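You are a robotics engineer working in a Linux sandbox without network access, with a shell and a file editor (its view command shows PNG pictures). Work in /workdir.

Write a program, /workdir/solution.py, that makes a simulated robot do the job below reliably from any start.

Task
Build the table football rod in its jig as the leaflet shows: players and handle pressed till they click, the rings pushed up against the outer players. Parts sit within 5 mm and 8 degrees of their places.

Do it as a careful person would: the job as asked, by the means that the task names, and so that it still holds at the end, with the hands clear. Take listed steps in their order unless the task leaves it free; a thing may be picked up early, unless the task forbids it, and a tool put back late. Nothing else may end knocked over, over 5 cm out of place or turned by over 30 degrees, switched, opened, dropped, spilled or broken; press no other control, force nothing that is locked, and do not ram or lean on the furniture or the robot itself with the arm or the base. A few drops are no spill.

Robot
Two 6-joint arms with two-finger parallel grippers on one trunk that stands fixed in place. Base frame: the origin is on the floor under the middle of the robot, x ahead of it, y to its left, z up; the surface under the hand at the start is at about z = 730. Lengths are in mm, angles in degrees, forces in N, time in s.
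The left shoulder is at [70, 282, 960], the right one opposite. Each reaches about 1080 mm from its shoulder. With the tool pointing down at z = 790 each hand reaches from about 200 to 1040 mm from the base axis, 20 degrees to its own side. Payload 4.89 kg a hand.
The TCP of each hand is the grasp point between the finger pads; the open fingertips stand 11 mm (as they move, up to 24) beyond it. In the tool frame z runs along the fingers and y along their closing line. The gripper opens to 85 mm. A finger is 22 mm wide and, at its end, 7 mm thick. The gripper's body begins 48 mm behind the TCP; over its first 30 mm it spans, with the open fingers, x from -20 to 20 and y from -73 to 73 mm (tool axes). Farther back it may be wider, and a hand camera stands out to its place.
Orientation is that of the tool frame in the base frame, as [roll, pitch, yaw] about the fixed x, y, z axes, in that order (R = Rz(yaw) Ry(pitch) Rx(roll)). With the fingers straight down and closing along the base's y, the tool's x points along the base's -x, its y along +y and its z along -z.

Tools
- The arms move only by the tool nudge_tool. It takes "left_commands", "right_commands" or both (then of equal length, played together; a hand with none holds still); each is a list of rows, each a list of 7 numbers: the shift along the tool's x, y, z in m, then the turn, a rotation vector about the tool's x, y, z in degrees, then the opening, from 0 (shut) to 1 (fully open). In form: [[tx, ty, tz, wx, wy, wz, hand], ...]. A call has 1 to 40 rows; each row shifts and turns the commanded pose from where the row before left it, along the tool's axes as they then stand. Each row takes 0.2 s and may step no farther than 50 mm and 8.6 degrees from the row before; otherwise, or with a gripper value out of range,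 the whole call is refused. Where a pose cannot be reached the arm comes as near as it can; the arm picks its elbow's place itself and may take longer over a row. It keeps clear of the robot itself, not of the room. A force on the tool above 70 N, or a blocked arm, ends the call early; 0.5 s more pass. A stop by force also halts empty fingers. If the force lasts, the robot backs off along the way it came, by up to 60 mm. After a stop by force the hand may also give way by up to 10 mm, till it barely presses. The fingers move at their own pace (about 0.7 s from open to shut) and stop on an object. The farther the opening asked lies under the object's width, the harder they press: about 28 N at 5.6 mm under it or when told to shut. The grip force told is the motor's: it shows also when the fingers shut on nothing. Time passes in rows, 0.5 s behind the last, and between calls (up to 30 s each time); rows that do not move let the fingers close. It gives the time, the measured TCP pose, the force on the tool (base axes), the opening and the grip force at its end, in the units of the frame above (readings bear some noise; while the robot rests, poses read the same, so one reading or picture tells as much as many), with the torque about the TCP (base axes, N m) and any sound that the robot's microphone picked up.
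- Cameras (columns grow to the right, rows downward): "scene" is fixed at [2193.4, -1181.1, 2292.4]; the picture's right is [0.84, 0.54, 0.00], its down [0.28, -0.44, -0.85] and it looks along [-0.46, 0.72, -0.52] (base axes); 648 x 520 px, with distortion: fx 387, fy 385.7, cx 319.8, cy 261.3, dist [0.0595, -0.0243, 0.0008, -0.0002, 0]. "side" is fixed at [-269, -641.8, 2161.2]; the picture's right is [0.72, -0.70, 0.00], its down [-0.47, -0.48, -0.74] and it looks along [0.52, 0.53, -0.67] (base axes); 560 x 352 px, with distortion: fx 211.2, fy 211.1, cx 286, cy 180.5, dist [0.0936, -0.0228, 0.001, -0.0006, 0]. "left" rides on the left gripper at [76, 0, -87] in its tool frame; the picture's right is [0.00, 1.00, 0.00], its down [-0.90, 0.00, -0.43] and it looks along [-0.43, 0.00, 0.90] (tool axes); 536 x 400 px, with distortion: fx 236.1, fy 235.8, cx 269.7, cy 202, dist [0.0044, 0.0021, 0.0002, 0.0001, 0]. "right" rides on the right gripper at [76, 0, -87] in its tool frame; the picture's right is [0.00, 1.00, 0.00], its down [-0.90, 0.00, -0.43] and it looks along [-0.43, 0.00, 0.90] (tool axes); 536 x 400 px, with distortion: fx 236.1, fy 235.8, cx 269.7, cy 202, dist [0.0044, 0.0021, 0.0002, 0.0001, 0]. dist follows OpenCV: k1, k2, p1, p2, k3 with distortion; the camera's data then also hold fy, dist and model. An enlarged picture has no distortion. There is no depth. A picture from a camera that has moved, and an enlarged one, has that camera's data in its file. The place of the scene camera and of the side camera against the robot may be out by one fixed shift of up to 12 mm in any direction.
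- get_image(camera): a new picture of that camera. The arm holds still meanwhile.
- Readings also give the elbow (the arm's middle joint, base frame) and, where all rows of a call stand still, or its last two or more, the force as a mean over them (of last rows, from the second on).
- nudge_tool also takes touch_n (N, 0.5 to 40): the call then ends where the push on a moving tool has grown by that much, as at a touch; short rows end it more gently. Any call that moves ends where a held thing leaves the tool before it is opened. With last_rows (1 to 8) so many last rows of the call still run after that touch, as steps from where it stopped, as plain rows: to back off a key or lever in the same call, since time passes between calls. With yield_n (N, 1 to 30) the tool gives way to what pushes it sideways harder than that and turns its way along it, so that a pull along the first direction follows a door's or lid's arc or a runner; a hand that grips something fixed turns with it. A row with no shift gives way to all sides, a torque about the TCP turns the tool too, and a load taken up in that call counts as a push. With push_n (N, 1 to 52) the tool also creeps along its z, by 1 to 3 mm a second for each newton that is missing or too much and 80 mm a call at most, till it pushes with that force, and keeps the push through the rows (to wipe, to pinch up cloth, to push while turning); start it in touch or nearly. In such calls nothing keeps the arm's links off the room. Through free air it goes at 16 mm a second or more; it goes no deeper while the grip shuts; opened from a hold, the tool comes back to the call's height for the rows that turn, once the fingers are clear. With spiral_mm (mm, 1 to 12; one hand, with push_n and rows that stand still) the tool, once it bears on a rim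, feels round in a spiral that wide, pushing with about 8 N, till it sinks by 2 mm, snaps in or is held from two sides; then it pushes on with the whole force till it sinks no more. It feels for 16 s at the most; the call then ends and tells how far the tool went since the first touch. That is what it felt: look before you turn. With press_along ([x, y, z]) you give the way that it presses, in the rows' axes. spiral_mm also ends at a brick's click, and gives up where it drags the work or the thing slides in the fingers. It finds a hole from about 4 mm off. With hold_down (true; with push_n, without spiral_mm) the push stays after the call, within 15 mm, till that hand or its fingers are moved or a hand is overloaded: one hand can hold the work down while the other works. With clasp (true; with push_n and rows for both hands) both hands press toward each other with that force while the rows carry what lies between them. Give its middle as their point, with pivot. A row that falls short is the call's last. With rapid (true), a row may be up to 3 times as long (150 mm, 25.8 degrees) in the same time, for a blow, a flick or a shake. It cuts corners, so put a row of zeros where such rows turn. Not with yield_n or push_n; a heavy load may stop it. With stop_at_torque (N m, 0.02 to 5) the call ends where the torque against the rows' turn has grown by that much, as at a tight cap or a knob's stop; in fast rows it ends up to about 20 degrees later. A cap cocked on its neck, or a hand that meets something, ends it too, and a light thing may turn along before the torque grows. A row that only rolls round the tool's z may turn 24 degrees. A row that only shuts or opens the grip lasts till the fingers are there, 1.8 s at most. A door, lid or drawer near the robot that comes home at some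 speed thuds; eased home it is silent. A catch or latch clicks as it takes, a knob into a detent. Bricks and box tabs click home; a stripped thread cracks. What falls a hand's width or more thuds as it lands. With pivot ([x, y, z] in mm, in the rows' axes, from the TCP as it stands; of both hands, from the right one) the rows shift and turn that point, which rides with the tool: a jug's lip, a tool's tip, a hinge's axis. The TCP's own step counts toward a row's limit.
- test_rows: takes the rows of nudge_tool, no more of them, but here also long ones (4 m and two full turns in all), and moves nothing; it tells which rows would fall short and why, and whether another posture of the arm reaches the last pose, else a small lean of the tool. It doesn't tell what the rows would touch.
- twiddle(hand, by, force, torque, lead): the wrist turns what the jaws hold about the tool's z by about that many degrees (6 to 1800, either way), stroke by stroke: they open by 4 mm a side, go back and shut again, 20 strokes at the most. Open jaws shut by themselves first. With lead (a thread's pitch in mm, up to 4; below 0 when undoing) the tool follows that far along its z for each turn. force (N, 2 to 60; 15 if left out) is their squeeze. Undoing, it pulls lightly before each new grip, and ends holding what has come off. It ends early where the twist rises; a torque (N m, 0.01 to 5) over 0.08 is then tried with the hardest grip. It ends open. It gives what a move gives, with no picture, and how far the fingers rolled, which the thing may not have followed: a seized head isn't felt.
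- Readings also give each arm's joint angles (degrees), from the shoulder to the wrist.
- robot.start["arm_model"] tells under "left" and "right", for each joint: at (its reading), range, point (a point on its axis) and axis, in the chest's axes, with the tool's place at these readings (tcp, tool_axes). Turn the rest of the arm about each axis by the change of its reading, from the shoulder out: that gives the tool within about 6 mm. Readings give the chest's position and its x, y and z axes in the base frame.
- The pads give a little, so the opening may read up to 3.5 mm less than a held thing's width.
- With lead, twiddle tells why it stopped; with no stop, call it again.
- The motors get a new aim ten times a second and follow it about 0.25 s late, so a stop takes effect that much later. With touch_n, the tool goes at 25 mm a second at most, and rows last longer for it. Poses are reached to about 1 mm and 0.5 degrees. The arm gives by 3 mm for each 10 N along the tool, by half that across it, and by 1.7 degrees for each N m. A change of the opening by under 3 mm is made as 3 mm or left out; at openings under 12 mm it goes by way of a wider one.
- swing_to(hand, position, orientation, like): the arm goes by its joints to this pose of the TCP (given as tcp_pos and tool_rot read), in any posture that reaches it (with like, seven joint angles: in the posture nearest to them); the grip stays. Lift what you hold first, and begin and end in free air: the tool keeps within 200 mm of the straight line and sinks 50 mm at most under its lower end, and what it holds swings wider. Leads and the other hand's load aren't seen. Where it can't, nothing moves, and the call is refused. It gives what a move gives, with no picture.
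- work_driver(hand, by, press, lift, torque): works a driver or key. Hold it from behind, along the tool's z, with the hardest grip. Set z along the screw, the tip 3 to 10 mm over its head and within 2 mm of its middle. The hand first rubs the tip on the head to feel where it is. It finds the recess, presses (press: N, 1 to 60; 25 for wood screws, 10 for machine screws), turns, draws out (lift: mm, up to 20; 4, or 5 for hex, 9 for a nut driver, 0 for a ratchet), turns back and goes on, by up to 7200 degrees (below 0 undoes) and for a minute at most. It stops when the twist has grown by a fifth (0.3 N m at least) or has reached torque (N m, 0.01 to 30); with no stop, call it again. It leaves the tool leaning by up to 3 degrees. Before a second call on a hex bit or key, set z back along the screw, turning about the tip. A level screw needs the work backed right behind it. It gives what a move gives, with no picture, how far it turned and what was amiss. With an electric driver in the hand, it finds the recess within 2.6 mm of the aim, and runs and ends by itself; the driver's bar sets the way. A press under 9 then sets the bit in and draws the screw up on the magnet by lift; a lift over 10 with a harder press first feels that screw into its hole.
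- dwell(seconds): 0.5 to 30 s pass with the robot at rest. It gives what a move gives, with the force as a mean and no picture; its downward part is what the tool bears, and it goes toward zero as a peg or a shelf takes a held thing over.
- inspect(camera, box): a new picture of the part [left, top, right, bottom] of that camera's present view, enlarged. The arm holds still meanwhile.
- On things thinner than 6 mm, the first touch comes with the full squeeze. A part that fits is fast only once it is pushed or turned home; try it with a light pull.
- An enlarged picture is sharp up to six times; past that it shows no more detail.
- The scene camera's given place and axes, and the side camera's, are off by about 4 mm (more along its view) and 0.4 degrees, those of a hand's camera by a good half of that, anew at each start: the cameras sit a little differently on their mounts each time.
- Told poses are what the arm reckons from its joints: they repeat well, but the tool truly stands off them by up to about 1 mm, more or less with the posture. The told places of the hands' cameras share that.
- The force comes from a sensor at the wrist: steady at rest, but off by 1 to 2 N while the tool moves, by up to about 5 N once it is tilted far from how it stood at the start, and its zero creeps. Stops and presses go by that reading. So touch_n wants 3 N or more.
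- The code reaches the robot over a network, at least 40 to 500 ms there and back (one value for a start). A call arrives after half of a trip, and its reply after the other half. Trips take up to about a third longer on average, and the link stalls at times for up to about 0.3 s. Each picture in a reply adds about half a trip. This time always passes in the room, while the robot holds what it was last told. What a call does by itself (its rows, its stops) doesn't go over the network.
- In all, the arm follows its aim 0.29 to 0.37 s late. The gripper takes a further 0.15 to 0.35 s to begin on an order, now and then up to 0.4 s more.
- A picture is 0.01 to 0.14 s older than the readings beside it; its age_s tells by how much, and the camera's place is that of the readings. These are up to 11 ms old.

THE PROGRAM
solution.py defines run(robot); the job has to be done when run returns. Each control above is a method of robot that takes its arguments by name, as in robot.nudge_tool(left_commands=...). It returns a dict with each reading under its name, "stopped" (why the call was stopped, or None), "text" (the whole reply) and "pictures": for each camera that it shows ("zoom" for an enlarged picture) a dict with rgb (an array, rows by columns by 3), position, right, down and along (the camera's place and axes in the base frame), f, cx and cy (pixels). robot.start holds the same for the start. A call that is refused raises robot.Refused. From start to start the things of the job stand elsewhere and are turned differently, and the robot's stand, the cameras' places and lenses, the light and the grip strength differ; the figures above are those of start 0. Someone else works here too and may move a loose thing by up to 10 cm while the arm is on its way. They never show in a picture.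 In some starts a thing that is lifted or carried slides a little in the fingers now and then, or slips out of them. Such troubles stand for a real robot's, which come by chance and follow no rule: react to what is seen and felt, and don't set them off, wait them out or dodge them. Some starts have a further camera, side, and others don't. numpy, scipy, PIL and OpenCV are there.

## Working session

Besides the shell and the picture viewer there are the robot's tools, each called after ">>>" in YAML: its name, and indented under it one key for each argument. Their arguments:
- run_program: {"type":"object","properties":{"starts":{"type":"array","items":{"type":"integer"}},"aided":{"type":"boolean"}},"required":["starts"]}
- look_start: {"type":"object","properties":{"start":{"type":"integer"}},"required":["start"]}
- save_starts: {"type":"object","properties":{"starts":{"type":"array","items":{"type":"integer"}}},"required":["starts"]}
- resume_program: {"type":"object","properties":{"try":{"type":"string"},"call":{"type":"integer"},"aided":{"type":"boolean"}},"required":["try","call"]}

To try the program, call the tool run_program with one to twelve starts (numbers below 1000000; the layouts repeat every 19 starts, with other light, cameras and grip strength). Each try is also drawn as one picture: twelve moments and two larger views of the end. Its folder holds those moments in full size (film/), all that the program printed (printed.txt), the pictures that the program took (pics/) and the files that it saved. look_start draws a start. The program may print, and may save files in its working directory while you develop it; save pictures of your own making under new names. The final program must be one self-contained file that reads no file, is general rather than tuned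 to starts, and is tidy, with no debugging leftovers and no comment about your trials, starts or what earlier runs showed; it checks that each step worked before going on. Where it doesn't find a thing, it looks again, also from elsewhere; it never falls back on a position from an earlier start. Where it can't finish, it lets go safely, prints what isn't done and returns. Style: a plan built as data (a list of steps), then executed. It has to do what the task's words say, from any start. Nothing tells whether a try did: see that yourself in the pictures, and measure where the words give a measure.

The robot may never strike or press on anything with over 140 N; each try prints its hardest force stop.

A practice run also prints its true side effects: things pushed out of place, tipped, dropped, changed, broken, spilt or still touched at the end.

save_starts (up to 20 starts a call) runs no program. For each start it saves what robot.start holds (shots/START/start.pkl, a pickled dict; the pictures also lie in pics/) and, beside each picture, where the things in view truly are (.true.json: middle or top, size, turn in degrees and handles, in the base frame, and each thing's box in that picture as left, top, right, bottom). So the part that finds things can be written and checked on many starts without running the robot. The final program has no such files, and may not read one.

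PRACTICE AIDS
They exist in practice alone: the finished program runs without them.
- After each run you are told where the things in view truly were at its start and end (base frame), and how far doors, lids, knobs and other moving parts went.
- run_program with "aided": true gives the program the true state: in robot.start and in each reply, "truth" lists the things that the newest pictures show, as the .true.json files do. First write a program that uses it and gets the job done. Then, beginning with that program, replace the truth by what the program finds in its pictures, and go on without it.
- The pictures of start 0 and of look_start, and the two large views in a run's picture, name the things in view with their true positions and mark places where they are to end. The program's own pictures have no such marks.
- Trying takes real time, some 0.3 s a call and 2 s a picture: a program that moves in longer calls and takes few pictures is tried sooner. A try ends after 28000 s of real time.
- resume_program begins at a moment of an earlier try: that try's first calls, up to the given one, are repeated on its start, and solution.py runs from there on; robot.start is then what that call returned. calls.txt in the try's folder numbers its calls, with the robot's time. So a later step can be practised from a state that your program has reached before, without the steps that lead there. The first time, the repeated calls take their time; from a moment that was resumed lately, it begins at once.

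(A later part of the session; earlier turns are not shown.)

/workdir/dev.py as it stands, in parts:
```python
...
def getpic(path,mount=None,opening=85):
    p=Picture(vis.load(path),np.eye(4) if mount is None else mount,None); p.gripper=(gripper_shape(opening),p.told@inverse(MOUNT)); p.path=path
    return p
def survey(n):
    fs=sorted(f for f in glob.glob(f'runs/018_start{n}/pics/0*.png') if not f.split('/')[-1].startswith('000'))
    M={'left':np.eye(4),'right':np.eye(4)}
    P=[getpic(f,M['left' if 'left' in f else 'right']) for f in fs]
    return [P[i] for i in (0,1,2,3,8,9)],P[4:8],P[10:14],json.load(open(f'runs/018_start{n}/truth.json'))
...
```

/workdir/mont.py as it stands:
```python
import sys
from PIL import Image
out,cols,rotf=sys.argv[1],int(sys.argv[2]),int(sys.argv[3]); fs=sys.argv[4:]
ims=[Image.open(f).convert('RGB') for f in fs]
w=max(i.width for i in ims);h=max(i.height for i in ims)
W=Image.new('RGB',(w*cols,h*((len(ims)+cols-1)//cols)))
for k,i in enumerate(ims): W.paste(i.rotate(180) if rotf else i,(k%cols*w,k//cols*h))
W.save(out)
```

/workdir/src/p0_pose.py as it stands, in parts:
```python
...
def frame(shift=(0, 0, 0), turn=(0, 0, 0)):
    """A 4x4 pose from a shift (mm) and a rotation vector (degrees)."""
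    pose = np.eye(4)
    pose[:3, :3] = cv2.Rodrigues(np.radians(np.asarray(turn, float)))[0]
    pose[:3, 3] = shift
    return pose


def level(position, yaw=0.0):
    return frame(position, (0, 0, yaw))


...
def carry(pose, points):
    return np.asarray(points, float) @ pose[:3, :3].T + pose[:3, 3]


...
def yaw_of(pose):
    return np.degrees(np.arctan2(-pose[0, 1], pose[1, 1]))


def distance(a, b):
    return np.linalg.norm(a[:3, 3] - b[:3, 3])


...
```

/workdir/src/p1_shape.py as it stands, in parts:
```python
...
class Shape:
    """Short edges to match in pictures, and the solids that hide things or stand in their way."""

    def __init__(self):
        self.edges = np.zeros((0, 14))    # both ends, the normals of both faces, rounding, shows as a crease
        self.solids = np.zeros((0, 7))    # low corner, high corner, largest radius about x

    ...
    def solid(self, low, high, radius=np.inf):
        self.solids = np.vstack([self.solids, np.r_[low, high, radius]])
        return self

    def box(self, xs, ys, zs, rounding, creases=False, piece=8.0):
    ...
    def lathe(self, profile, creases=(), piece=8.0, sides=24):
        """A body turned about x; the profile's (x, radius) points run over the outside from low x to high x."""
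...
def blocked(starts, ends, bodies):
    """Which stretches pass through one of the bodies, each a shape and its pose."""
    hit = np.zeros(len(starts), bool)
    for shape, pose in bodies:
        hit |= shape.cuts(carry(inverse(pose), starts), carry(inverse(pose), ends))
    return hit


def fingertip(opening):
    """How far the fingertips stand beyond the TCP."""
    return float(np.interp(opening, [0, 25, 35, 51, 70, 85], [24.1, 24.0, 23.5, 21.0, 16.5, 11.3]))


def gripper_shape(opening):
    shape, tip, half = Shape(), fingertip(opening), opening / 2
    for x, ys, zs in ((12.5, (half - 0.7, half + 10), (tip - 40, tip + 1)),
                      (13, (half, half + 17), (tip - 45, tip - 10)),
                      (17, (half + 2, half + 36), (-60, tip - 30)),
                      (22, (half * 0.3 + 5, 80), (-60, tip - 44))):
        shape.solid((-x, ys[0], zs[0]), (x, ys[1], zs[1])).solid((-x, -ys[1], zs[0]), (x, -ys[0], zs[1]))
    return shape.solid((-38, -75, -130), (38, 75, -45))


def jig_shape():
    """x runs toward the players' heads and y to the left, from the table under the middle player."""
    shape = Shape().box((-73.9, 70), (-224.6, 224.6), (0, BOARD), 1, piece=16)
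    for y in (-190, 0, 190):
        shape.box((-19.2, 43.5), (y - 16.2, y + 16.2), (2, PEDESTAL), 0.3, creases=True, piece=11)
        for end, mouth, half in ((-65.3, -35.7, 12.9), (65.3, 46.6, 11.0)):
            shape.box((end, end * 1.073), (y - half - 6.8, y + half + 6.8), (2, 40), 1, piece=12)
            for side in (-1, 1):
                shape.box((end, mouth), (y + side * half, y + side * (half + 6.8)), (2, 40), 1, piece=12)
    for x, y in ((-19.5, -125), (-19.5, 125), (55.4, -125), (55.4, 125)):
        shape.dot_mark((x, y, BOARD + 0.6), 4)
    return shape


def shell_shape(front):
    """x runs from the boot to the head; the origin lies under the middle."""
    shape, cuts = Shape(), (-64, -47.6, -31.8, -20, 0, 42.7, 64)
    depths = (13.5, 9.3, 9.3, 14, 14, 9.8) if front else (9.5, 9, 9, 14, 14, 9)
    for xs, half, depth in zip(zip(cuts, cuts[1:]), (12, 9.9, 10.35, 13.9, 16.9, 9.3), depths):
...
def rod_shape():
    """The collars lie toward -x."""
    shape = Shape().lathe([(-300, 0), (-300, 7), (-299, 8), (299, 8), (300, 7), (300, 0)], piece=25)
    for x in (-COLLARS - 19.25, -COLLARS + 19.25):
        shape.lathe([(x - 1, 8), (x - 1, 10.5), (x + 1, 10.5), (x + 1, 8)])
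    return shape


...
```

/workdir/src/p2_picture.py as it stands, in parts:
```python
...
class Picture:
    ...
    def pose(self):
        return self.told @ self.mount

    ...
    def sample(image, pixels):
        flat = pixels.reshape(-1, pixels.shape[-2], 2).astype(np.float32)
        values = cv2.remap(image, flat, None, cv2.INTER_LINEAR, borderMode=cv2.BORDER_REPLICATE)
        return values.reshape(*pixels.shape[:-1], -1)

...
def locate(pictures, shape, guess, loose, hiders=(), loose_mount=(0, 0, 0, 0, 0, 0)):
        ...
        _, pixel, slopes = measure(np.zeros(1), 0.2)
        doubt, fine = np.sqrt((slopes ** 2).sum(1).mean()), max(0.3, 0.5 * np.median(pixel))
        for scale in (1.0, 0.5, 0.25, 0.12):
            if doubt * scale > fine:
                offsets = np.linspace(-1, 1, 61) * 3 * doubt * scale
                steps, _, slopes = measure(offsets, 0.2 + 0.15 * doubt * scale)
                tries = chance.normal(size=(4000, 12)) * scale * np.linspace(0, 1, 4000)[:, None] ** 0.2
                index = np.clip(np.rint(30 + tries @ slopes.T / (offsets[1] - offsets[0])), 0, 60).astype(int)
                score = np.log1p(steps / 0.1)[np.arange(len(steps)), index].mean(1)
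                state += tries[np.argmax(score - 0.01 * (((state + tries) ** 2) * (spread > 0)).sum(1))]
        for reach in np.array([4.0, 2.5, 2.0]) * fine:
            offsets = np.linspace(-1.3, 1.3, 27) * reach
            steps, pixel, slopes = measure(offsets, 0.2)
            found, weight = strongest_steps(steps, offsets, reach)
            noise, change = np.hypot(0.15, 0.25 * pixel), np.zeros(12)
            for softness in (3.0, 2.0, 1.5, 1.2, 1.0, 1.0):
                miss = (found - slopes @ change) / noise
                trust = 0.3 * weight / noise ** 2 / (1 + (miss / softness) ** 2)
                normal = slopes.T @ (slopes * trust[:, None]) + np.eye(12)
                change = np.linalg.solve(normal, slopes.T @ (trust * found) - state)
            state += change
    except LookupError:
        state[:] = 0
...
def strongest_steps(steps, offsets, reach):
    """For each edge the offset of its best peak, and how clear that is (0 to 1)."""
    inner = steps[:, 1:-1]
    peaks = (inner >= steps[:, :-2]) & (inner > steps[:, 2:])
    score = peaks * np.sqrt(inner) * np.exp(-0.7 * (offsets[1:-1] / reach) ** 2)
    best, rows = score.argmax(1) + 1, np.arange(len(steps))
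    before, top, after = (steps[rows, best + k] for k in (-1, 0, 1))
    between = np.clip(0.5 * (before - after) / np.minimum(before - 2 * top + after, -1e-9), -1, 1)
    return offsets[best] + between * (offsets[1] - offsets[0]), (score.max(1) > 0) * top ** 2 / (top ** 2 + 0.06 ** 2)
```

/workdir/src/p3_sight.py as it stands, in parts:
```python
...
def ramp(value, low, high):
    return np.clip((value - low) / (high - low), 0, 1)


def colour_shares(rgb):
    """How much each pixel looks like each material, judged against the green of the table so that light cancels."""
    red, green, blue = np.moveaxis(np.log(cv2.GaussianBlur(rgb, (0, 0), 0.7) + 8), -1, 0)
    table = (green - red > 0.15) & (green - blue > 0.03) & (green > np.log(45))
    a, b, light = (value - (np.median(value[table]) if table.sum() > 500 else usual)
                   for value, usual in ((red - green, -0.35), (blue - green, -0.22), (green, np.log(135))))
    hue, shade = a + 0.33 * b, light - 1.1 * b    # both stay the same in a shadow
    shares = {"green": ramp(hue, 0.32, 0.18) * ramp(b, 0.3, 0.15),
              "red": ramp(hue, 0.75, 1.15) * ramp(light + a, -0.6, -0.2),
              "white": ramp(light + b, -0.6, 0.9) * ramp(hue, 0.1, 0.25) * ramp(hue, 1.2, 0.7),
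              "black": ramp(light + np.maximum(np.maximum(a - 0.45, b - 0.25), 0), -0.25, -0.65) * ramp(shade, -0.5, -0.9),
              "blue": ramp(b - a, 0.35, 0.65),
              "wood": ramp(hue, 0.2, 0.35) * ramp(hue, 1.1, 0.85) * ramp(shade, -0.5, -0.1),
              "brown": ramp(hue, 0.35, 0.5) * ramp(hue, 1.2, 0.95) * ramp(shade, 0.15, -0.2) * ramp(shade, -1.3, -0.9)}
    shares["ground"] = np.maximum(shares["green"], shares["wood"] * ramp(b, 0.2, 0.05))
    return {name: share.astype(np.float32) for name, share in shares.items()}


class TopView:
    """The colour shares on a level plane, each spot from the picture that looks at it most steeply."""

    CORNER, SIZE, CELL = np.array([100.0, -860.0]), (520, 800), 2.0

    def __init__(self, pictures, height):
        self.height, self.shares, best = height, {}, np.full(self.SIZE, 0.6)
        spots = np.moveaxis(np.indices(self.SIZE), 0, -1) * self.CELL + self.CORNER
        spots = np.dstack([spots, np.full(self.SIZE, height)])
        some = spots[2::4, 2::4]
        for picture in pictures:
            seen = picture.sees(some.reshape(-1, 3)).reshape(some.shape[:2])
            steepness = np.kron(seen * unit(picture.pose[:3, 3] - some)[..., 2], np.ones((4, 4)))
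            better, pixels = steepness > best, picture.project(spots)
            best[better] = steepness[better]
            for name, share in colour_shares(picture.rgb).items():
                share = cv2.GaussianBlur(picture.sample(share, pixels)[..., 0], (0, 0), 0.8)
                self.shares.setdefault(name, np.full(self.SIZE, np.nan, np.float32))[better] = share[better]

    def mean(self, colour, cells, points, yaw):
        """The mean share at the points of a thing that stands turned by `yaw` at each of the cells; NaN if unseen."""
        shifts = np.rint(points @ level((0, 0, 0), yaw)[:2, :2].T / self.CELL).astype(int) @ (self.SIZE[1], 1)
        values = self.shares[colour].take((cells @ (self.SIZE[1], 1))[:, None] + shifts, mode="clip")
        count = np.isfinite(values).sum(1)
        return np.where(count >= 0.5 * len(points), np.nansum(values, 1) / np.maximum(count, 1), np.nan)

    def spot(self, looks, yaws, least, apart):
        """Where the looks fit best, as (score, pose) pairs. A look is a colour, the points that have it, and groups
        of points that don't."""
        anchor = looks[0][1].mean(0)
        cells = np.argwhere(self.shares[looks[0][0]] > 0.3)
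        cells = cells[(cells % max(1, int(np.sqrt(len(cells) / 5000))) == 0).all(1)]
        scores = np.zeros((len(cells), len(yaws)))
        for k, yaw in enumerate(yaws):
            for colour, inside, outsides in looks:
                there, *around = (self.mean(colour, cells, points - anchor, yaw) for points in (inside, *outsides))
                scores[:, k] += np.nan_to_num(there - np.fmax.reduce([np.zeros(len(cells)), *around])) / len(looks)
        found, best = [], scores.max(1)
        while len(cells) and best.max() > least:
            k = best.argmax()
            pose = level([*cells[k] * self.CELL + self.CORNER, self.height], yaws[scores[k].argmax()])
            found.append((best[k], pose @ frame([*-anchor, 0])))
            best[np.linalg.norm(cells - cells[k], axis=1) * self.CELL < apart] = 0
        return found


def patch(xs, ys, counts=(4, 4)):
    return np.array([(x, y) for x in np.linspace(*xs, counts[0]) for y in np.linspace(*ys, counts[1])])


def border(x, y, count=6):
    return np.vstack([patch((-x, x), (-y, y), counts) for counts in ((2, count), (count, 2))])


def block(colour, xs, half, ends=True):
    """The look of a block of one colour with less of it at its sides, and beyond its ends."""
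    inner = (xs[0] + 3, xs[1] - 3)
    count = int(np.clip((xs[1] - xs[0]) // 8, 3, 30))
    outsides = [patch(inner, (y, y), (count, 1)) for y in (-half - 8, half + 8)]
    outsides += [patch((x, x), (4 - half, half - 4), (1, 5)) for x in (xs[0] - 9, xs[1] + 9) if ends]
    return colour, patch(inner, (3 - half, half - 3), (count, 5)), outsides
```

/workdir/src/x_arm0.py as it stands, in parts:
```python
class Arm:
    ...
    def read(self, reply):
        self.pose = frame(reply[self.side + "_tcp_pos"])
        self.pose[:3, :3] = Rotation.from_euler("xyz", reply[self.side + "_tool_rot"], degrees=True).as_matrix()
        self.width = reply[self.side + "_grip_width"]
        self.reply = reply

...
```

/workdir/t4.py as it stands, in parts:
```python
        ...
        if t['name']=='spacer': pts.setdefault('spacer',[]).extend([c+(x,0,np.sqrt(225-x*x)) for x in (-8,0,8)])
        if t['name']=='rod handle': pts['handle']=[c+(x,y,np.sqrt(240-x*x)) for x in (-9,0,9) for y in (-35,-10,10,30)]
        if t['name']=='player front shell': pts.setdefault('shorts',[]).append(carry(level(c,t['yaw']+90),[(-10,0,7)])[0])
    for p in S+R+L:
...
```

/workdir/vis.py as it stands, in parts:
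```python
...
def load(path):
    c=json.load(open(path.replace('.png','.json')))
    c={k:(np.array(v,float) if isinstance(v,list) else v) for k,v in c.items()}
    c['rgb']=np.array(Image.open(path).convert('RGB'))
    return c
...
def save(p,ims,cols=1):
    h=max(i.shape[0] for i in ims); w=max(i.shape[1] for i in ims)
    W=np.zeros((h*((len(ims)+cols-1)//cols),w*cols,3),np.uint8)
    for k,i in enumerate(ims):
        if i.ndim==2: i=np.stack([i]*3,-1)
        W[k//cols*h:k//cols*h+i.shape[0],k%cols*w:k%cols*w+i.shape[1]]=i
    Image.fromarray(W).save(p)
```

View /tmp/a.png

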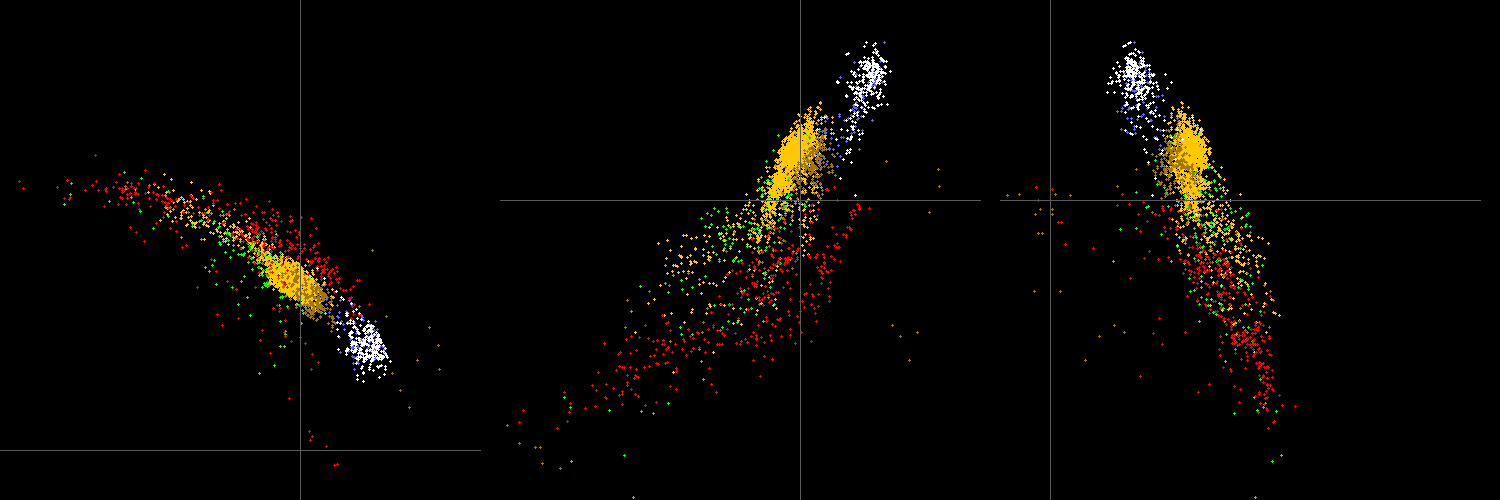

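```bash
cd /workdir && python3 - <<'E'
s=open('src/p3_sight.py').read()
a=s.index('    shares = {"green"'); b=s.index('class TopView')
s=s[:a]+'''    green = ramp(hue, 0.32, 0.18) * ramp(b, 0.3, 0.15)
    return {"green": green,
            "other": 1 - green,
            "red": ramp(hue, 0.75, 1.15) * ramp(light + a, -0.6, -0.2),
            "white": ramp(light + 2 * b, -0.1, 1.1) * ramp(hue, 0.1, 0.25) * ramp(hue, 0.9, 0.6),
            "black": ramp(light + np.maximum(np.maximum(a - 0.45, b - 0.25), 0), -0.25, -0.65) * ramp(shade, -0.5, -0.9),
            "blue": ramp(b - a, 0.35, 0.65),
            "wood": ramp(hue, 0.2, 0.35) * ramp(hue, 1.1, 0.85) * ramp(shade, -0.5, -0.1),
            "brown": ramp(hue, 0.35, 0.5) * ramp(hue, 1.4, 1.1) * ramp(shade, 0.3, -0.4) * ramp(shade, -1.3, -0.9)}


'''+s[b:]
s=s.replace('''            for name, share in colour_shares(picture.rgb).items():
                share = cv2.GaussianBlur(picture.sample(share, pixels)[..., 0], (0, 0), 0.8)''','''            for name, share in colour_shares(picture.rgb).items():
                share = cv2.GaussianBlur(picture.sample(share.astype(np.float32), pixels)[..., 0], (0, 0), 0.8)''')
s=s.replace('''    def mean(self, colour''','''    def table(self):
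        """The cells within the outline of the green top."""
        green = cv2.morphologyEx((self.shares["green"] > 0.7).astype(np.uint8), cv2.MORPH_OPEN, np.ones((13, 13)))
        return cv2.fillConvexPoly(green, cv2.convexHull(cv2.findNonZero(green)), 1) > 0 if green.any() else green > 0

    def mean(self, colour''')
s=s.replace("def spot(self, looks, yaws, least, apart):","def spot(self, looks, yaws, least, apart, within):")
s=s.replace("np.argwhere(self.shares[looks[0][0]] > 0.3)","np.argwhere((self.shares[looks[0][0]] > 0.3) & within)")
open('src/p3_sight.py','w').write(s)
E
cat > t2.py <<'E'
from dev import *
import pickle; CAL=pickle.load(open('cal.pkl','rb'))
def shell_looks(front):
    stripe,chest=patch((26,29),(-10,10),(2,5)),patch((35,39),(-12,12),(2,5))
    return [block('red',(0,22),16.9,False),block('white',(-20,0),13.9),block('red',(-47.6,-31.8),9.9),block('black',(-64,-47.6),12),
       ('red',chest,[stripe]) if front else ('red',stripe,[]), ('red',chest,[patch((52,58),(-6,6),(2,3))])]
def ring_looks(c,r,l): return [block(c,(-l/2,l/2),r)]
def strip(xs,y,n=10): return patch(xs,(y,y),(n,1))
ROD=[('other',strip((-190,190),0),[])]+[('other',strip((s*200,s*292),0),[strip((s*200,s*292),-16),strip((s*200,s*292),16)]) for s in (-1,1)]+[('other',strip((s*286,s*296),0,3),[strip((s*304,s*314),0,3)]) for s in (-1,1)]
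LEAF=[('other',patch((8,20),(-200,200),(2,20)),[patch((-6,-12),(-200,200),(2,20))])]+[('other',patch((6,16),(s*185,s*203),(3,3)),[patch((0,10),(s*218,s*232),(3,3))]) for s in (-1,1)]+[('other',patch((30,120),(-180,180),(4,10)),[]),('white',patch((8,60),(-200,200),(4,20)),[])]
JL=[('wood',np.vstack([patch((-62,58),(-212,212),(2,12)),patch((-40,40),(-212,212),(4,2)),patch((0,0),(-140,140),(1,6))]),[patch((x,x),(-212,212),(1,12)) for x in (-86,82)]+[patch((-62,58),(y,y),(6,1)) for y in (-237,237)])]
K={'player back shell':(shell_looks(False),range(0,360,10),.45),'player front shell':(shell_looks(True),range(0,360,10),.45),
 'rod handle':(ring_looks('brown',16,100),range(0,180,10),.2),'bearing':(ring_looks('blue',18,20),range(0,180,30),.2),'spacer':(ring_looks('white',15,12),range(0,180,30),.2),'buffer':(ring_looks('black',17,28),range(0,180,30),.2)}
for n in map(int,sys.argv[1:]):
    S,R,L,T=survey(n); t=time.time(); R[0].mount[:]=CAL[n,False][0]; L[0].mount[:]=CAL[n,True][0]; Jp=CAL[n,False][1]; J=Jp[:2,3]
    V=[TopView([p],TABLE+17) for p in S]; M=TopView(S,TABLE); tab=M.table()
    print('start',n,'%.1f'%(time.time()-t))
    rel=lambda f:[(round(float(s),2),(P[:2,3]-J).round().astype(int).tolist(),round(yaw_of(P))) for s,P in f][:2]
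    print('   jig',rel(TopView(S,TABLE+14).spot(JL,np.arange(-30,31,2.),.3,100,tab)),'rod',rel(TopView(S,TABLE+28).spot(ROD,np.arange(60,121,1.),.3,50,tab)))
    lf=[t for t in T if t['name']=='leaflet'][0]; F=level(lf['centre'],lf['yaw']+90)@frame((-96.5,0,0))
    print('   leaf',rel(M.spot(LEAF,np.arange(-20,21,1.),.3,100,tab)),rel([(0,F)]))
    for name,(looks,yaws,least) in K.items():
        found=sorted([f for v in V for f in v.spot(looks,list(yaws),least,25,tab)],key=lambda f:-f[0])
        keep=[]
        for s,P in found:
            if all(distance(P,Q)>25 for _,Q in keep): keep.append((s,P))
        out=[]
        for s,P in keep:
            d=[(np.linalg.norm(P[:2,3]-t['centre'][:2]),t) for t in T]; d,tt=min(d,key=lambda x:x[0])
            if 'shell' in tt['name'] and 'shell' not in name and d<70: continue
            if P[0,3]-J[0]>150 and 'shell' not in name: continue
            out.append('%.2f+%.0f'%(s,d) if tt['name']==name and d<15 else '[%.2f %s]'%(s,'other' if d<15 else (P[:2,3]-J).round().astype(int).tolist()))
        print('  ',name[-11:],*out[:4])
    print('%.1f'%(time.time()-t))
E
python3 t2.py 0 1 2 3 4 > /tmp/o1 & python3 t2.py 5 6 7 8 9 > /tmp/o2; wait; cat /tmp/o1 /tmp/o2 | grep -v shell
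```

```text
start 0 4.0
   jig [(0.97, [-3, -3], 0), (0.33, [253, -123], -4)] rod [(0.97, [176, -39], 90), (0.59, [-32, -67], 98)]
   leaf [(0.71, [-74, 17], -2), (0.62, [-70, -118], 12)] [(0.0, [262, 67], -2)]
   rod handle [0.45 [118, 163]] 0.42+1 [0.42 [-18, 203]] [0.36 [-6, -175]]
   bearing 0.92+2
   spacer 0.65+3 [0.59 other] 0.56+8 [0.45 [-56, 81]]
   buffer 0.87+4 0.81+2 [0.60 other] [0.30 [60, 179]]
16.6
start 1 3.3
   jig [(0.98, [0, -3], 0), (0.35, [354, -142], -24)] rod [(0.98, [173, -39], 90), (0.64, [263, -117], 67)]
   leaf [(0.9, [219, -135], -2), (0.74, [280, -46], -20)] [(0.0, [218, -141], -2)]
   rod handle [0.64 [117, -179]] 0.53+13 [0.51 [109, 165]] 0.45+15
   bearing 0.98+5
   spacer 0.81+8 0.79+5 [0.75 [117, 27]] [0.32 [117, -279]]
   buffer 0.96+2 0.92+2 [0.67 [109, -171]] [0.51 other]
15.9
start 2 3.3
   jig [(0.95, [4, -6], 0), (0.56, [344, 262], 0)] rod [(0.96, [177, -36], 90), (0.61, [45, 6], 108)]
   leaf [(0.91, [277, 73], 2), (0.72, [-75, -23], 2)] [(0.0, [278, 73], 2)]
   rod handle [0.45 [105, -258]] 0.42+14 [0.41 [119, -174]] [0.40 [51, 200]]
   bearing 0.87+5
   spacer 0.67+4 0.67+6 [0.46 other] [0.32 [127, 62]]
   buffer 0.88+5 0.71+4 [0.52 [115, -174]] [0.47 [107, -76]]
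15.9
start 3 2.9
   jig [(0.95, [3, -6], 0), (0.7, [327, -226], -6)] rod [(0.98, [178, -38], 90), (0.66, [-54, -70], 83)]
   leaf [(0.72, [-76, -19], 2), (0.63, [256, -192], -9)] [(0.0, [266, -129], -7)]
   rod handle 0.44+4 [0.41 [118, 166]] [0.40 [124, -178]] [0.37 [-84, -638]]
   bearing 0.93+3
   spacer [0.61 other] 0.59+6 0.54+3 [0.35 [116, 66]]
   buffer 0.94+5 0.88+3 [0.50 other] [0.43 [56, -640]]
15.3
start 4 2.8
   jig [(0.97, [0, -3], 0), (0.33, [224, 550], 18)] rod [(0.98, [179, -39], 90), (0.56, [55, -119], 62)]
   leaf [(0.7, [-75, -23], 2), (0.6, [97, -2], -2)] [(0.0, [290, -31], -1)]
   rod handle [0.53 [-13, -205]] [0.43 [115, 161]] 0.42+2 [0.40 [-13, 183]]
   bearing 0.94+5
   spacer [0.62 [119, 25]] 0.61+3 0.55+9 [0.51 [-59, 97]]
   buffer 0.85+2 0.78+2 [0.59 other] [0.29 [-161, -635]]
14.0
start 5 4.2
   jig [(0.99, [-4, -2], 0), (0.37, [180, -14], 0)] rod [(0.93, [175, -42], 90), (0.65, [19, 82], 82)]
   leaf [(0.7, [-75, -18], 2), (0.61, [161, -30], 0)] [(0.0, [289, 74], 2)]
   rod handle [0.58 [-29, -176]] [0.49 [-23, 32]] [0.47 [115, 162]] 0.39+2
   bearing 0.91+5
   spacer 0.77+4 [0.63 [115, 22]] 0.61+6 [0.49 [-61, 156]]
   buffer 0.90+1 0.75+2 [0.57 other] [0.29 [-81, -634]]
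16.9
start 6 3.7
   jig [(0.95, [3, -2], 0), (0.47, [-189, -607], 18)] rod [(0.94, [175, -38], 90), (0.6, [-191, 448], 82)]
   leaf [(0.91, [281, -19], -3), (0.76, [389, -25], -1)] [(0.0, [283, -16], -3)]
   rod handle [0.42 [117, 160]] [0.41 [131, -260]] 0.39+9 [0.37 [113, -242]]
   bearing 0.95+2
   spacer [0.83 [115, 24]] 0.78+10 0.78+7 [0.43 [115, -64]]
   buffer 0.97+1 0.95+4 [0.61 other] [0.36 [-101, -636]]
16.5
start 7 3.4
   jig [(0.9, [3, -6], 0), (0.88, [331, 46], 12)] rod [(0.89, [173, -42], 90), (0.62, [41, -72], 71)]
   leaf [(0.91, [256, 40], 10), (0.71, [-75, -13], 2)] [(0.0, [254, 40], 10)]
   rod handle [0.53 [131, -258]] [0.51 [113, -200]] [0.47 [111, 150]] [0.46 [113, -276]]
   bearing 0.91+4 [0.31 [133, 322]]
   spacer [0.82 [129, 100]] 0.67+3 [0.55 [117, 30]] [0.54 [103, 100]]
   buffer 0.91+2 0.90+1 [0.49 [5, -636]] [0.42 [139, -638]]
13.8
start 8 2.9
   jig [(0.99, [3, -2], 0), (0.68, [307, 62], 8)] rod [(0.95, [178, -38], 90), (0.62, [54, -10], 105)]
   leaf [(0.7, [-76, -23], 2), (0.67, [-76, 78], -2)] [(0.0, [259, -54], 8)]
   rod handle [0.48 [-24, 214]] [0.43 [-32, -212]] [0.43 [116, 166]] [0.40 [18, 212]]
   bearing 0.93+1
   spacer 0.71+2 [0.66 [110, 28]] 0.59+6 [0.36 [120, 62]]
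   buffer 0.90+2 0.84+3 [0.60 other] [0.31 [-62, -632]]
15.0
start 9 2.2
   jig [(0.93, [-1, -6], 0), (0.48, [347, -102], 6)] rod [(0.95, [173, -36], 90), (0.78, [377, -36], 83)]
   leaf [(0.89, [256, -84], -2), (0.71, [-74, -19], 2)] [(0.0, [257, -80], -2)]
   rod handle [0.60 [127, -272]] [0.59 [109, 156]] 0.51+8 [0.51 [107, -174]]
   bearing 0.92+5
   spacer 0.79+4 0.77+6 [0.56 [115, 30]] [0.37 [33, -206]]
   buffer 0.96+3 0.92+1 [0.41 other] [0.41 [1, -638]]
12.9
```

```bash
cd /workdir && python3 mont.py /tmp/a.png 3 1 runs/015_start1/pics/{178,198,223,247,271}_zoom.png runs/017_start1/pics/185_zoom.png; cat runs/015_start1/pics/178_zoom.json | tr -d ' \n'; grep -n "inspect" runs/015_start1/solution.py | head -3
```

```text
{"position":[474.3,164.9,877.4],"right":[-1.0,-0.0002,0.0005],"down":[0.0,0.9031,0.4293],"along":[-0.0006,0.4293,-0.9031],"f":777.4,"cx":270.3,"cy":135.2,"age_s":0.08}48:        return s.r.inspect(camera=s.h,box=[int(max(0,u-half)),int(max(0,v-half*.75)),int(min(536,u+half)),int(min(400,v+half*.75))])
```

View /tmp/a.png

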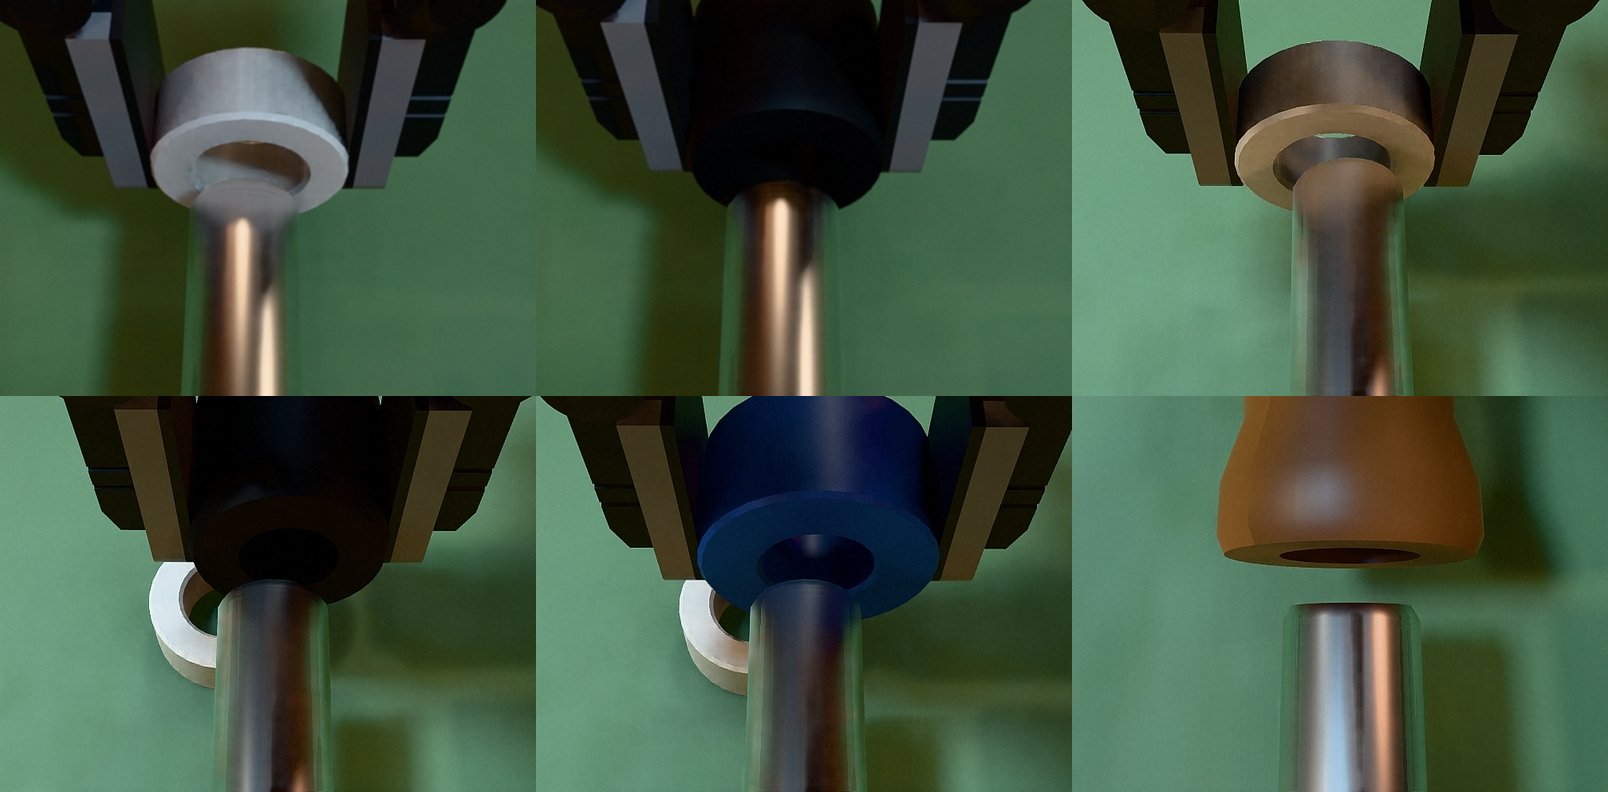

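```bash
cd /workdir && python3 - <<'E'
s=open('src/p3_sight.py').read()
s=s.replace("np.argwhere((self.shares[looks[0][0]] > 0.3) & within)","np.argwhere(~(self.shares[looks[0][0]] < 0.3) & within)")
s=s.replace('''np.nan, np.float32))[better] = share[better]
''','''np.nan, np.float32))[better] = share[better]
        self.seen = best > 0.6
''')
s=s[:s.index('def border(')]+s[s.index('def block('):]
s=s.rstrip()+'''


def shell_looks(front):
    stripe, chest = patch((26, 29), (-10, 10), (2, 5)), patch((35, 39), (-12, 12), (2, 5))
    return [block("red", (0, 22), 16.9, ends=False), block("white", (-20, 0), 13.9), block("red", (-47.6, -31.8), 9.9),
            block("black", (-64, -47.6), 12), ("red", chest, [patch((52, 58), (-6, 6), (2, 3))]),
            ("red", chest, [stripe]) if front else ("red", stripe, [])]


def rod_looks():
    def line(first, last, y=0):
        return patch((first, last), (y, y), (10, 1))
    return [("other", line(-190, 190), []),
            *[("other", line(200 * s, 292 * s), [line(200 * s, 292 * s, y) for y in (-16, 16)]) for s in (-1, 1)],
            *[("other", line(286 * s, 296 * s), [line(304 * s, 314 * s)]) for s in (-1, 1)]]


def jig_looks():
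    inside = [patch((-62, 58), (-212, 212), (2, 12)), patch((-40, 40), (-212, 212), (4, 2)), patch((0, 0), (-140, 140))]
    outsides = [patch((x, x), (-212, 212), (1, 12)) for x in (-86, 82)] + [patch((-62, 58), (y, y)) for y in (-237, 237)]
    return [("wood", np.vstack(inside), outsides)]


def leaflet_looks():
    return [("other", patch((8, 20), (-200, 200), (2, 20)), [patch((-6, -12), (-200, 200), (2, 20))]),
            *[("other", patch((6, 16), (185 * s, 203 * s)), [patch((0, 10), (218 * s, 232 * s))]) for s in (-1, 1)],
            ("white", patch((8, 60), (-200, 200), (4, 20)), [])]


'''
open('src/p3_sight.py','w').write(s)

s=open('src/p1_shape.py').read()
s=s.replace('''    def __init__(self):
        self.edges''','''    def __init__(self, contrast=0.1):
        self.contrast = contrast          # the step in log colour that its edges are sure to make
        self.edges''')
s=s.replace('shape = Shape().lathe([(-300, 0), (-300, 7), (-299, 8), (299, 8), (300, 7), (300, 0)], piece=25)','shape = Shape(0.03).lathe([(-300, 0), (-300, 6.8), (-298, 8), (298, 8), (300, 6.8), (300, 0)], piece=12)')
a=s.index('def gripper_shape'); b=s.index('def jig_shape')
s=s[:a]+'''def gripper_shape(opening):
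    shape, tip, pad = Shape(), fingertip(opening), opening / 2
    for x, ys, zs in ((12, (pad - 0.5, pad + 9), (tip - 45, tip + 0.5)),
                      (12, (pad, pad + 15), (tip - 45, tip - 12)),
                      (15, (pad, pad + 23), (-60, tip - 30)),
                      (21, (pad, pad + 33), (-60, tip - 42)),
                      (21, (pad / 2, max(pad + 33, 60)), (-60, min(tip - 58, -40)))):
        shape.solid((-x, ys[0], zs[0]), (x, ys[1], zs[1])).solid((-x, -ys[1], zs[0]), (x, -ys[0], zs[1]))
    return shape.solid((-21, -60, -70), (21, 60, -48)).solid((-38, -70, -140), (38, 70, -62))


def hand_points(opening):
    """Points all over the leading faces of the gripper, its camera and the wrist."""
    boxes = gripper_shape(opening).solid((38, -30, -140), (105, 30, -70)).solid((-60, -60, -260), (60, 60, -140)).solids
    return np.array([(x, y, box[5]) for box in boxes
                     for x in np.linspace(box[0], box[3], int(box[3] - box[0]) // 9 + 2)
                     for y in np.linspace(box[1], box[4], int(box[4] - box[1]) // 9 + 2)])


def leaflet_shape():
    """A tent card; the origin lies at the middle of its front foot."""
    shape = Shape()
    for z in range(0, 265, 15):
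        shape.solid((0.364 * z - 3, -215, z), (196 - 0.364 * z, 215, z + 15))
    return shape


'''+s[b:]
open('src/p1_shape.py','w').write(s)

s=open('src/p2_picture.py').read()
s=s.replace("score = np.log1p(steps / 0.1)[np","score = np.log1p(np.minimum(steps / shape.contrast, 5))[np")
s=s.replace("strongest_steps(steps, offsets, reach)\n            noise","strongest_steps(steps / shape.contrast, offsets, reach)\n            noise")
s=s.replace("score = peaks * np.sqrt(inner) *","score = peaks * np.sqrt(np.minimum(inner, 5)) *").replace("(top ** 2 + 0.06 ** 2)","(top ** 2 + 0.36)")
open('src/p2_picture.py','w').write(s)
E
cat > t5.py <<'E'
from dev import *
ims=[]
for f,w in (('018_start0/pics/015_right',85),('014_start1/pics/019_zoom',46),('015_start1/pics/178_zoom',29.7),('017_start1/pics/176_right',31.5),('017_start1/pics/199_right',20),('014_start1/pics/081_zoom',46)):
    p=getpic('runs/'+f+'.png',opening=w); h,ww=p.rgb.shape[:2]
    uv=np.moveaxis(np.indices((h,ww))[::-1],0,-1).reshape(-1,2); d=np.c_[(uv-p.centre)/p.focal,np.ones(len(uv))]*300
    m=np.concatenate([blocked(carry(p.pose,c),p.pose[:3,3],[p.gripper]) for c in np.array_split(d,10)]).reshape(h,ww).astype(np.uint8)
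    im=(255*(p.rgb/255)**.5).astype(np.uint8); im[cv2.morphologyEx(m,cv2.MORPH_GRADIENT,np.ones((2,2)))>0]=(0,255,255); ims.append(im[::-1,::-1])
vis.save('/tmp/a.png',ims,3)
E
python3 t5.py
```

```text
(no output)
```

View /tmp/a.png

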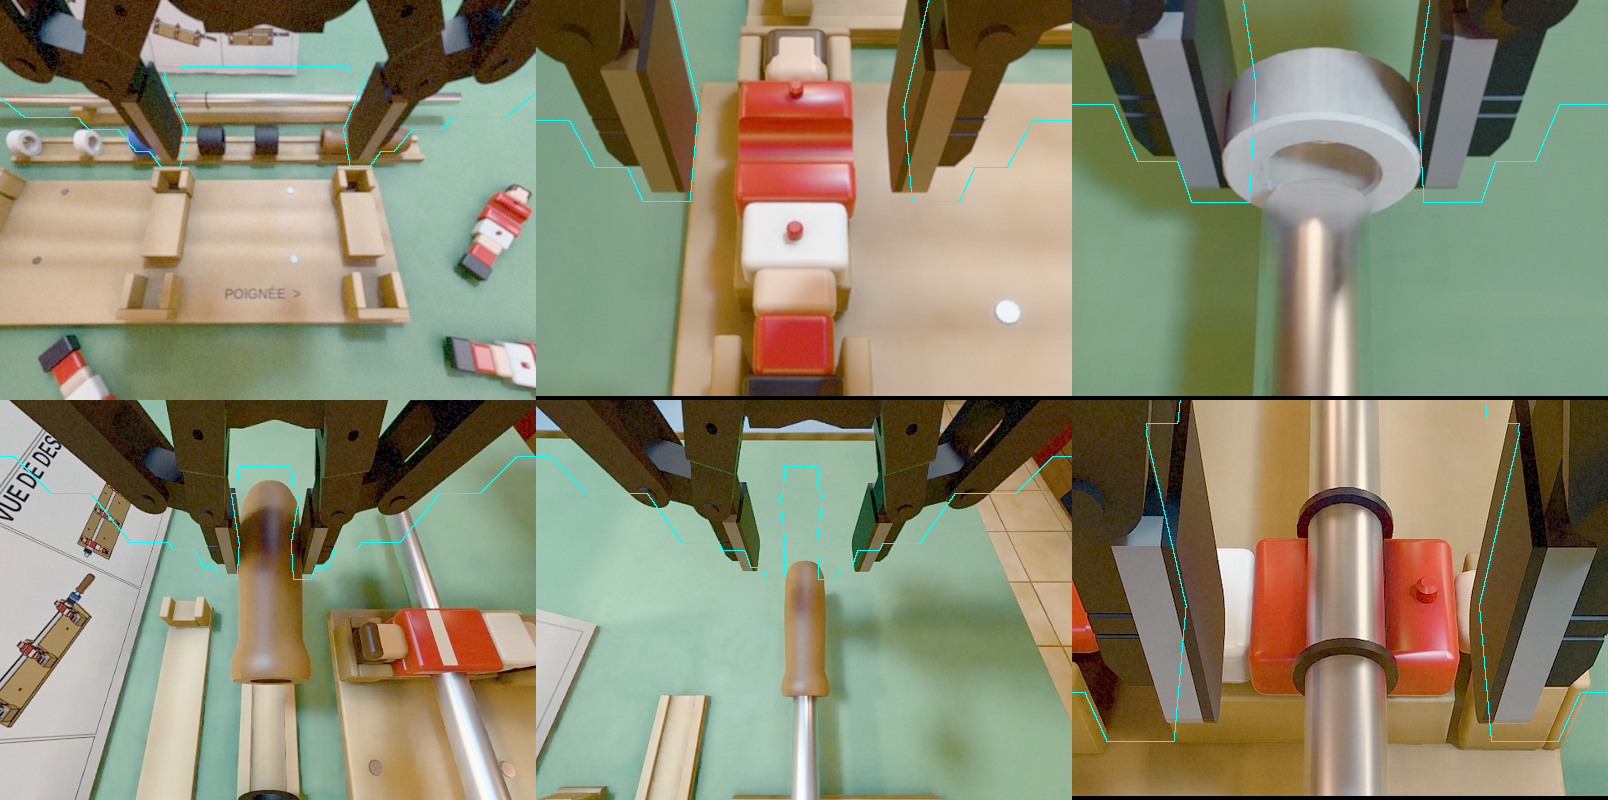

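```bash
cd /workdir && cat runs/0*/printed.txt | grep -i -o -E "(stopp|touch|heard|short|reach).{0,160}" | sed 's/[0-9.-]\+/N/g' | sort | uniq -c | sort -rn | head -14; sed -n 1,70p runs/017_start1/solution.py | grep -v "^$" | head -70; head -12 runs/017_start1/calls.txt | cut -c1-200
```

```text
     43 stopped in row N (left hand): touch
     32 stopped in row N (right hand): touch
     13 stopped in row N (right hand): the force on the tool changed by as much as was asked; the commanded pose now lies on the row's line, as far along as the tool got
     11 short left [ N  N N] N []
     11 reach
      8 touch: [N, N, N]
      7 touch r t N at [N, N, N] [N, N, N] F [N, N, N] M [N, N, N] w N N stopped in row N (right hand): touch
      7 short: row N (row N: the arm would meet the robot's body; short by N mm and N degrees; no clear posture reaches the last pose from here; it does with the tool t
      6 stopped [N  N N] [N, N, N] N
      6 short: row N, N (row N: the arm would meet the robot's body; short by N mm and N degrees; another posture of the arm reaches the last pose)
      6 heard: snap
      5 touch l t N at [N, N, N] [N, N, N] F [N, N, N] M [N, N, N] w N N stopped in row N (left hand): touch
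      4 stopped [ N  N N] [N, N, N] N
      4 short right [ N N N] N []
import numpy as np, json, pickle
from scipy.spatial.transform import Rotation as Rot
def RM(rpy): return Rot.from_euler('xyz', rpy, degrees=True).as_matrix()
DOWN=RM([180,0,180])
def rot(ax,deg): return Rot.from_rotvec(np.radians(deg)*np.array({'x':[1,0,0],'y':[0,1,0],'z':[0,0,1]}[ax],float)).as_matrix()
def ori(yaw,tilt=0): return rot('z',yaw)@rot('y',tilt)@DOWN
class A:
    def __init__(s,robot,h):
        s.r=robot; s.h=h; s.last=robot.start; s.g=robot.start[h+'_grip_width']/85 if robot.start[h+'_grasp_force']<5 else 0
        s.g=min(s.g,1)
        s.p,s.R=s.pose()
        s.yaw=np.degrees(np.arctan2(-s.R[1,0],-s.R[0,0])); s.tilt=0
    def pose(s): return np.array(s.last[s.h+'_tcp_pos'],float), RM(s.last[s.h+'_tool_rot'])
    def call(s,rows,tag='',**k):
        s.last=s.r.nudge_tool(**{s.h+'_commands':[[float(v) for v in r] for r in rows]},**k)
        l=s.last;h=s.h
        extra=[t for t in l['text'].split('\n') if not t.startswith(('left','right','chest','head pan','clock'))]
        extra=[t for t in extra if tag or 'changed by as much' not in t]
        if tag or extra: print(tag,h[0],'t',l['clock'],'at',l[h+'_tcp_pos'],l[h+'_tool_rot'],'F',l[h+'_wrist_force'],'M',l[h+'_moment'],'w',l[h+'_grip_width'],l[h+'_grasp_force'],' | '.join(extra)[:260].replace('the force on the tool changed by as much as was asked; the commanded pose now lies on the row\'s line, as far along as the tool got','touch'))
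    def go(s,p=None,yaw=None,tilt=None,w=None,step=40,tag='',rest=0,**k):
        p=s.p if p is None else np.array(p,float)
        yaw=s.yaw if yaw is None else yaw; tilt=s.tilt if tilt is None else tilt
        if w is not None: s.g=w/85
        n=int(max(1,np.ceil(np.linalg.norm(p-s.p)/step),np.ceil(np.hypot(yaw-s.yaw,tilt-s.tilt)/7.5)))
        rows=[];R0=s.R
        for i in range(1,n+1):
            R1=ori(s.yaw+(yaw-s.yaw)*i/n,s.tilt+(tilt-s.tilt)*i/n)
            rows.append([*(R0.T@(p-s.p)/n/1000),*Rot.from_matrix(R0.T@R1).as_rotvec(degrees=True),s.g]); R0=R1
        rows+=[[0,0,0,0,0,0,s.g]]*rest
        for i in range(0,len(rows),40):
            s.call(rows[i:i+40],tag,**k)
            if s.last['stopped']: break
        m,Rm=s.pose()
        if s.last['stopped'] and np.linalg.norm(p-s.p)>0:
            d=(p-s.p)/np.linalg.norm(p-s.p); s.p=s.p+d*((m-s.p)@d)
        elif 'push_n' in k or 'yield_n' in k: s.p=m
        else:
            s.p=p
            if not k and np.linalg.norm(m-p)>2 and np.linalg.norm(s.last[s.h+'_wrist_force'])<3: print('resync',m-p); s.p=m
        s.R=R0; s.yaw=yaw; s.tilt=tilt
        return s.last
    def by(s,d,**k): return s.go(s.p+np.array(d,float),**k)
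    def grip(s,w,tag=''): return s.go(w=w,tag=tag)
    def pic(s): return s.r.get_image(camera=s.h)
    def zoom(s,pt,half):
        p,R=s.pose(); d=R.T@(np.array(pt)-p)-[76,0,-87]
        z=d@[-.43,0,.903]; u=269.7+236*d[1]/z; v=202+236*(d@[-.903,0,-.43])/z
        return s.r.inspect(camera=s.h,box=[int(max(0,u-half)),int(max(0,v-half*.75)),int(min(536,u+half)),int(min(400,v+half*.75))])
    def truth(s,name):
        for t in s.last['truth']:
            if name in t['name']: print('   truth',t['name'],t['centre'],t['yaw'],t['tilt'],t['foot_top_z'])
def wrap(a): return (a+180)%360-180
def settle(a,p,n=3):
    p=np.array(p,float)
    a.go(p)
    for i in range(n):
        e=p-a.pose()[0]
        if np.abs(e[:2]).max()<0.3 and abs(e[2])<.5: break
        a.by(e*0.8)
RING=[(0,0)]+[(r*np.cos(t),r*np.sin(t)) for r,n in ((1.1,6),(2.2,10)) for t in np.arange(n)*2*np.pi/n]
def seat(a,p,n=5,offs=RING,tol=1.8):
    for o in offs:
        q=np.array(p,float)+[*o,0]
        settle(a,q+[0,0,7])
        a.by([0,0,-12],step=2,touch_n=n)
        d=a.pose()[0]-p; print('  seat',np.round(o,1),np.round(d,1))
        if d[2]<tol: return True
        a.by([0,0,4])
    return False
def run(robot):
1 1.6 s nudge_tool
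2 3.4 s nudge_tool
3 5.4 s nudge_tool
4 9.2 s nudge_tool
5 10.8 s nudge_tool
6 12.3 s nudge_tool
7 14.2 s nudge_tool
8 15.2 s nudge_tool
9 16.2 s nudge_tool
10 17.2 s nudge_tool
11 18.2 s nudge_tool
12 20.1 s nudge_tool
```

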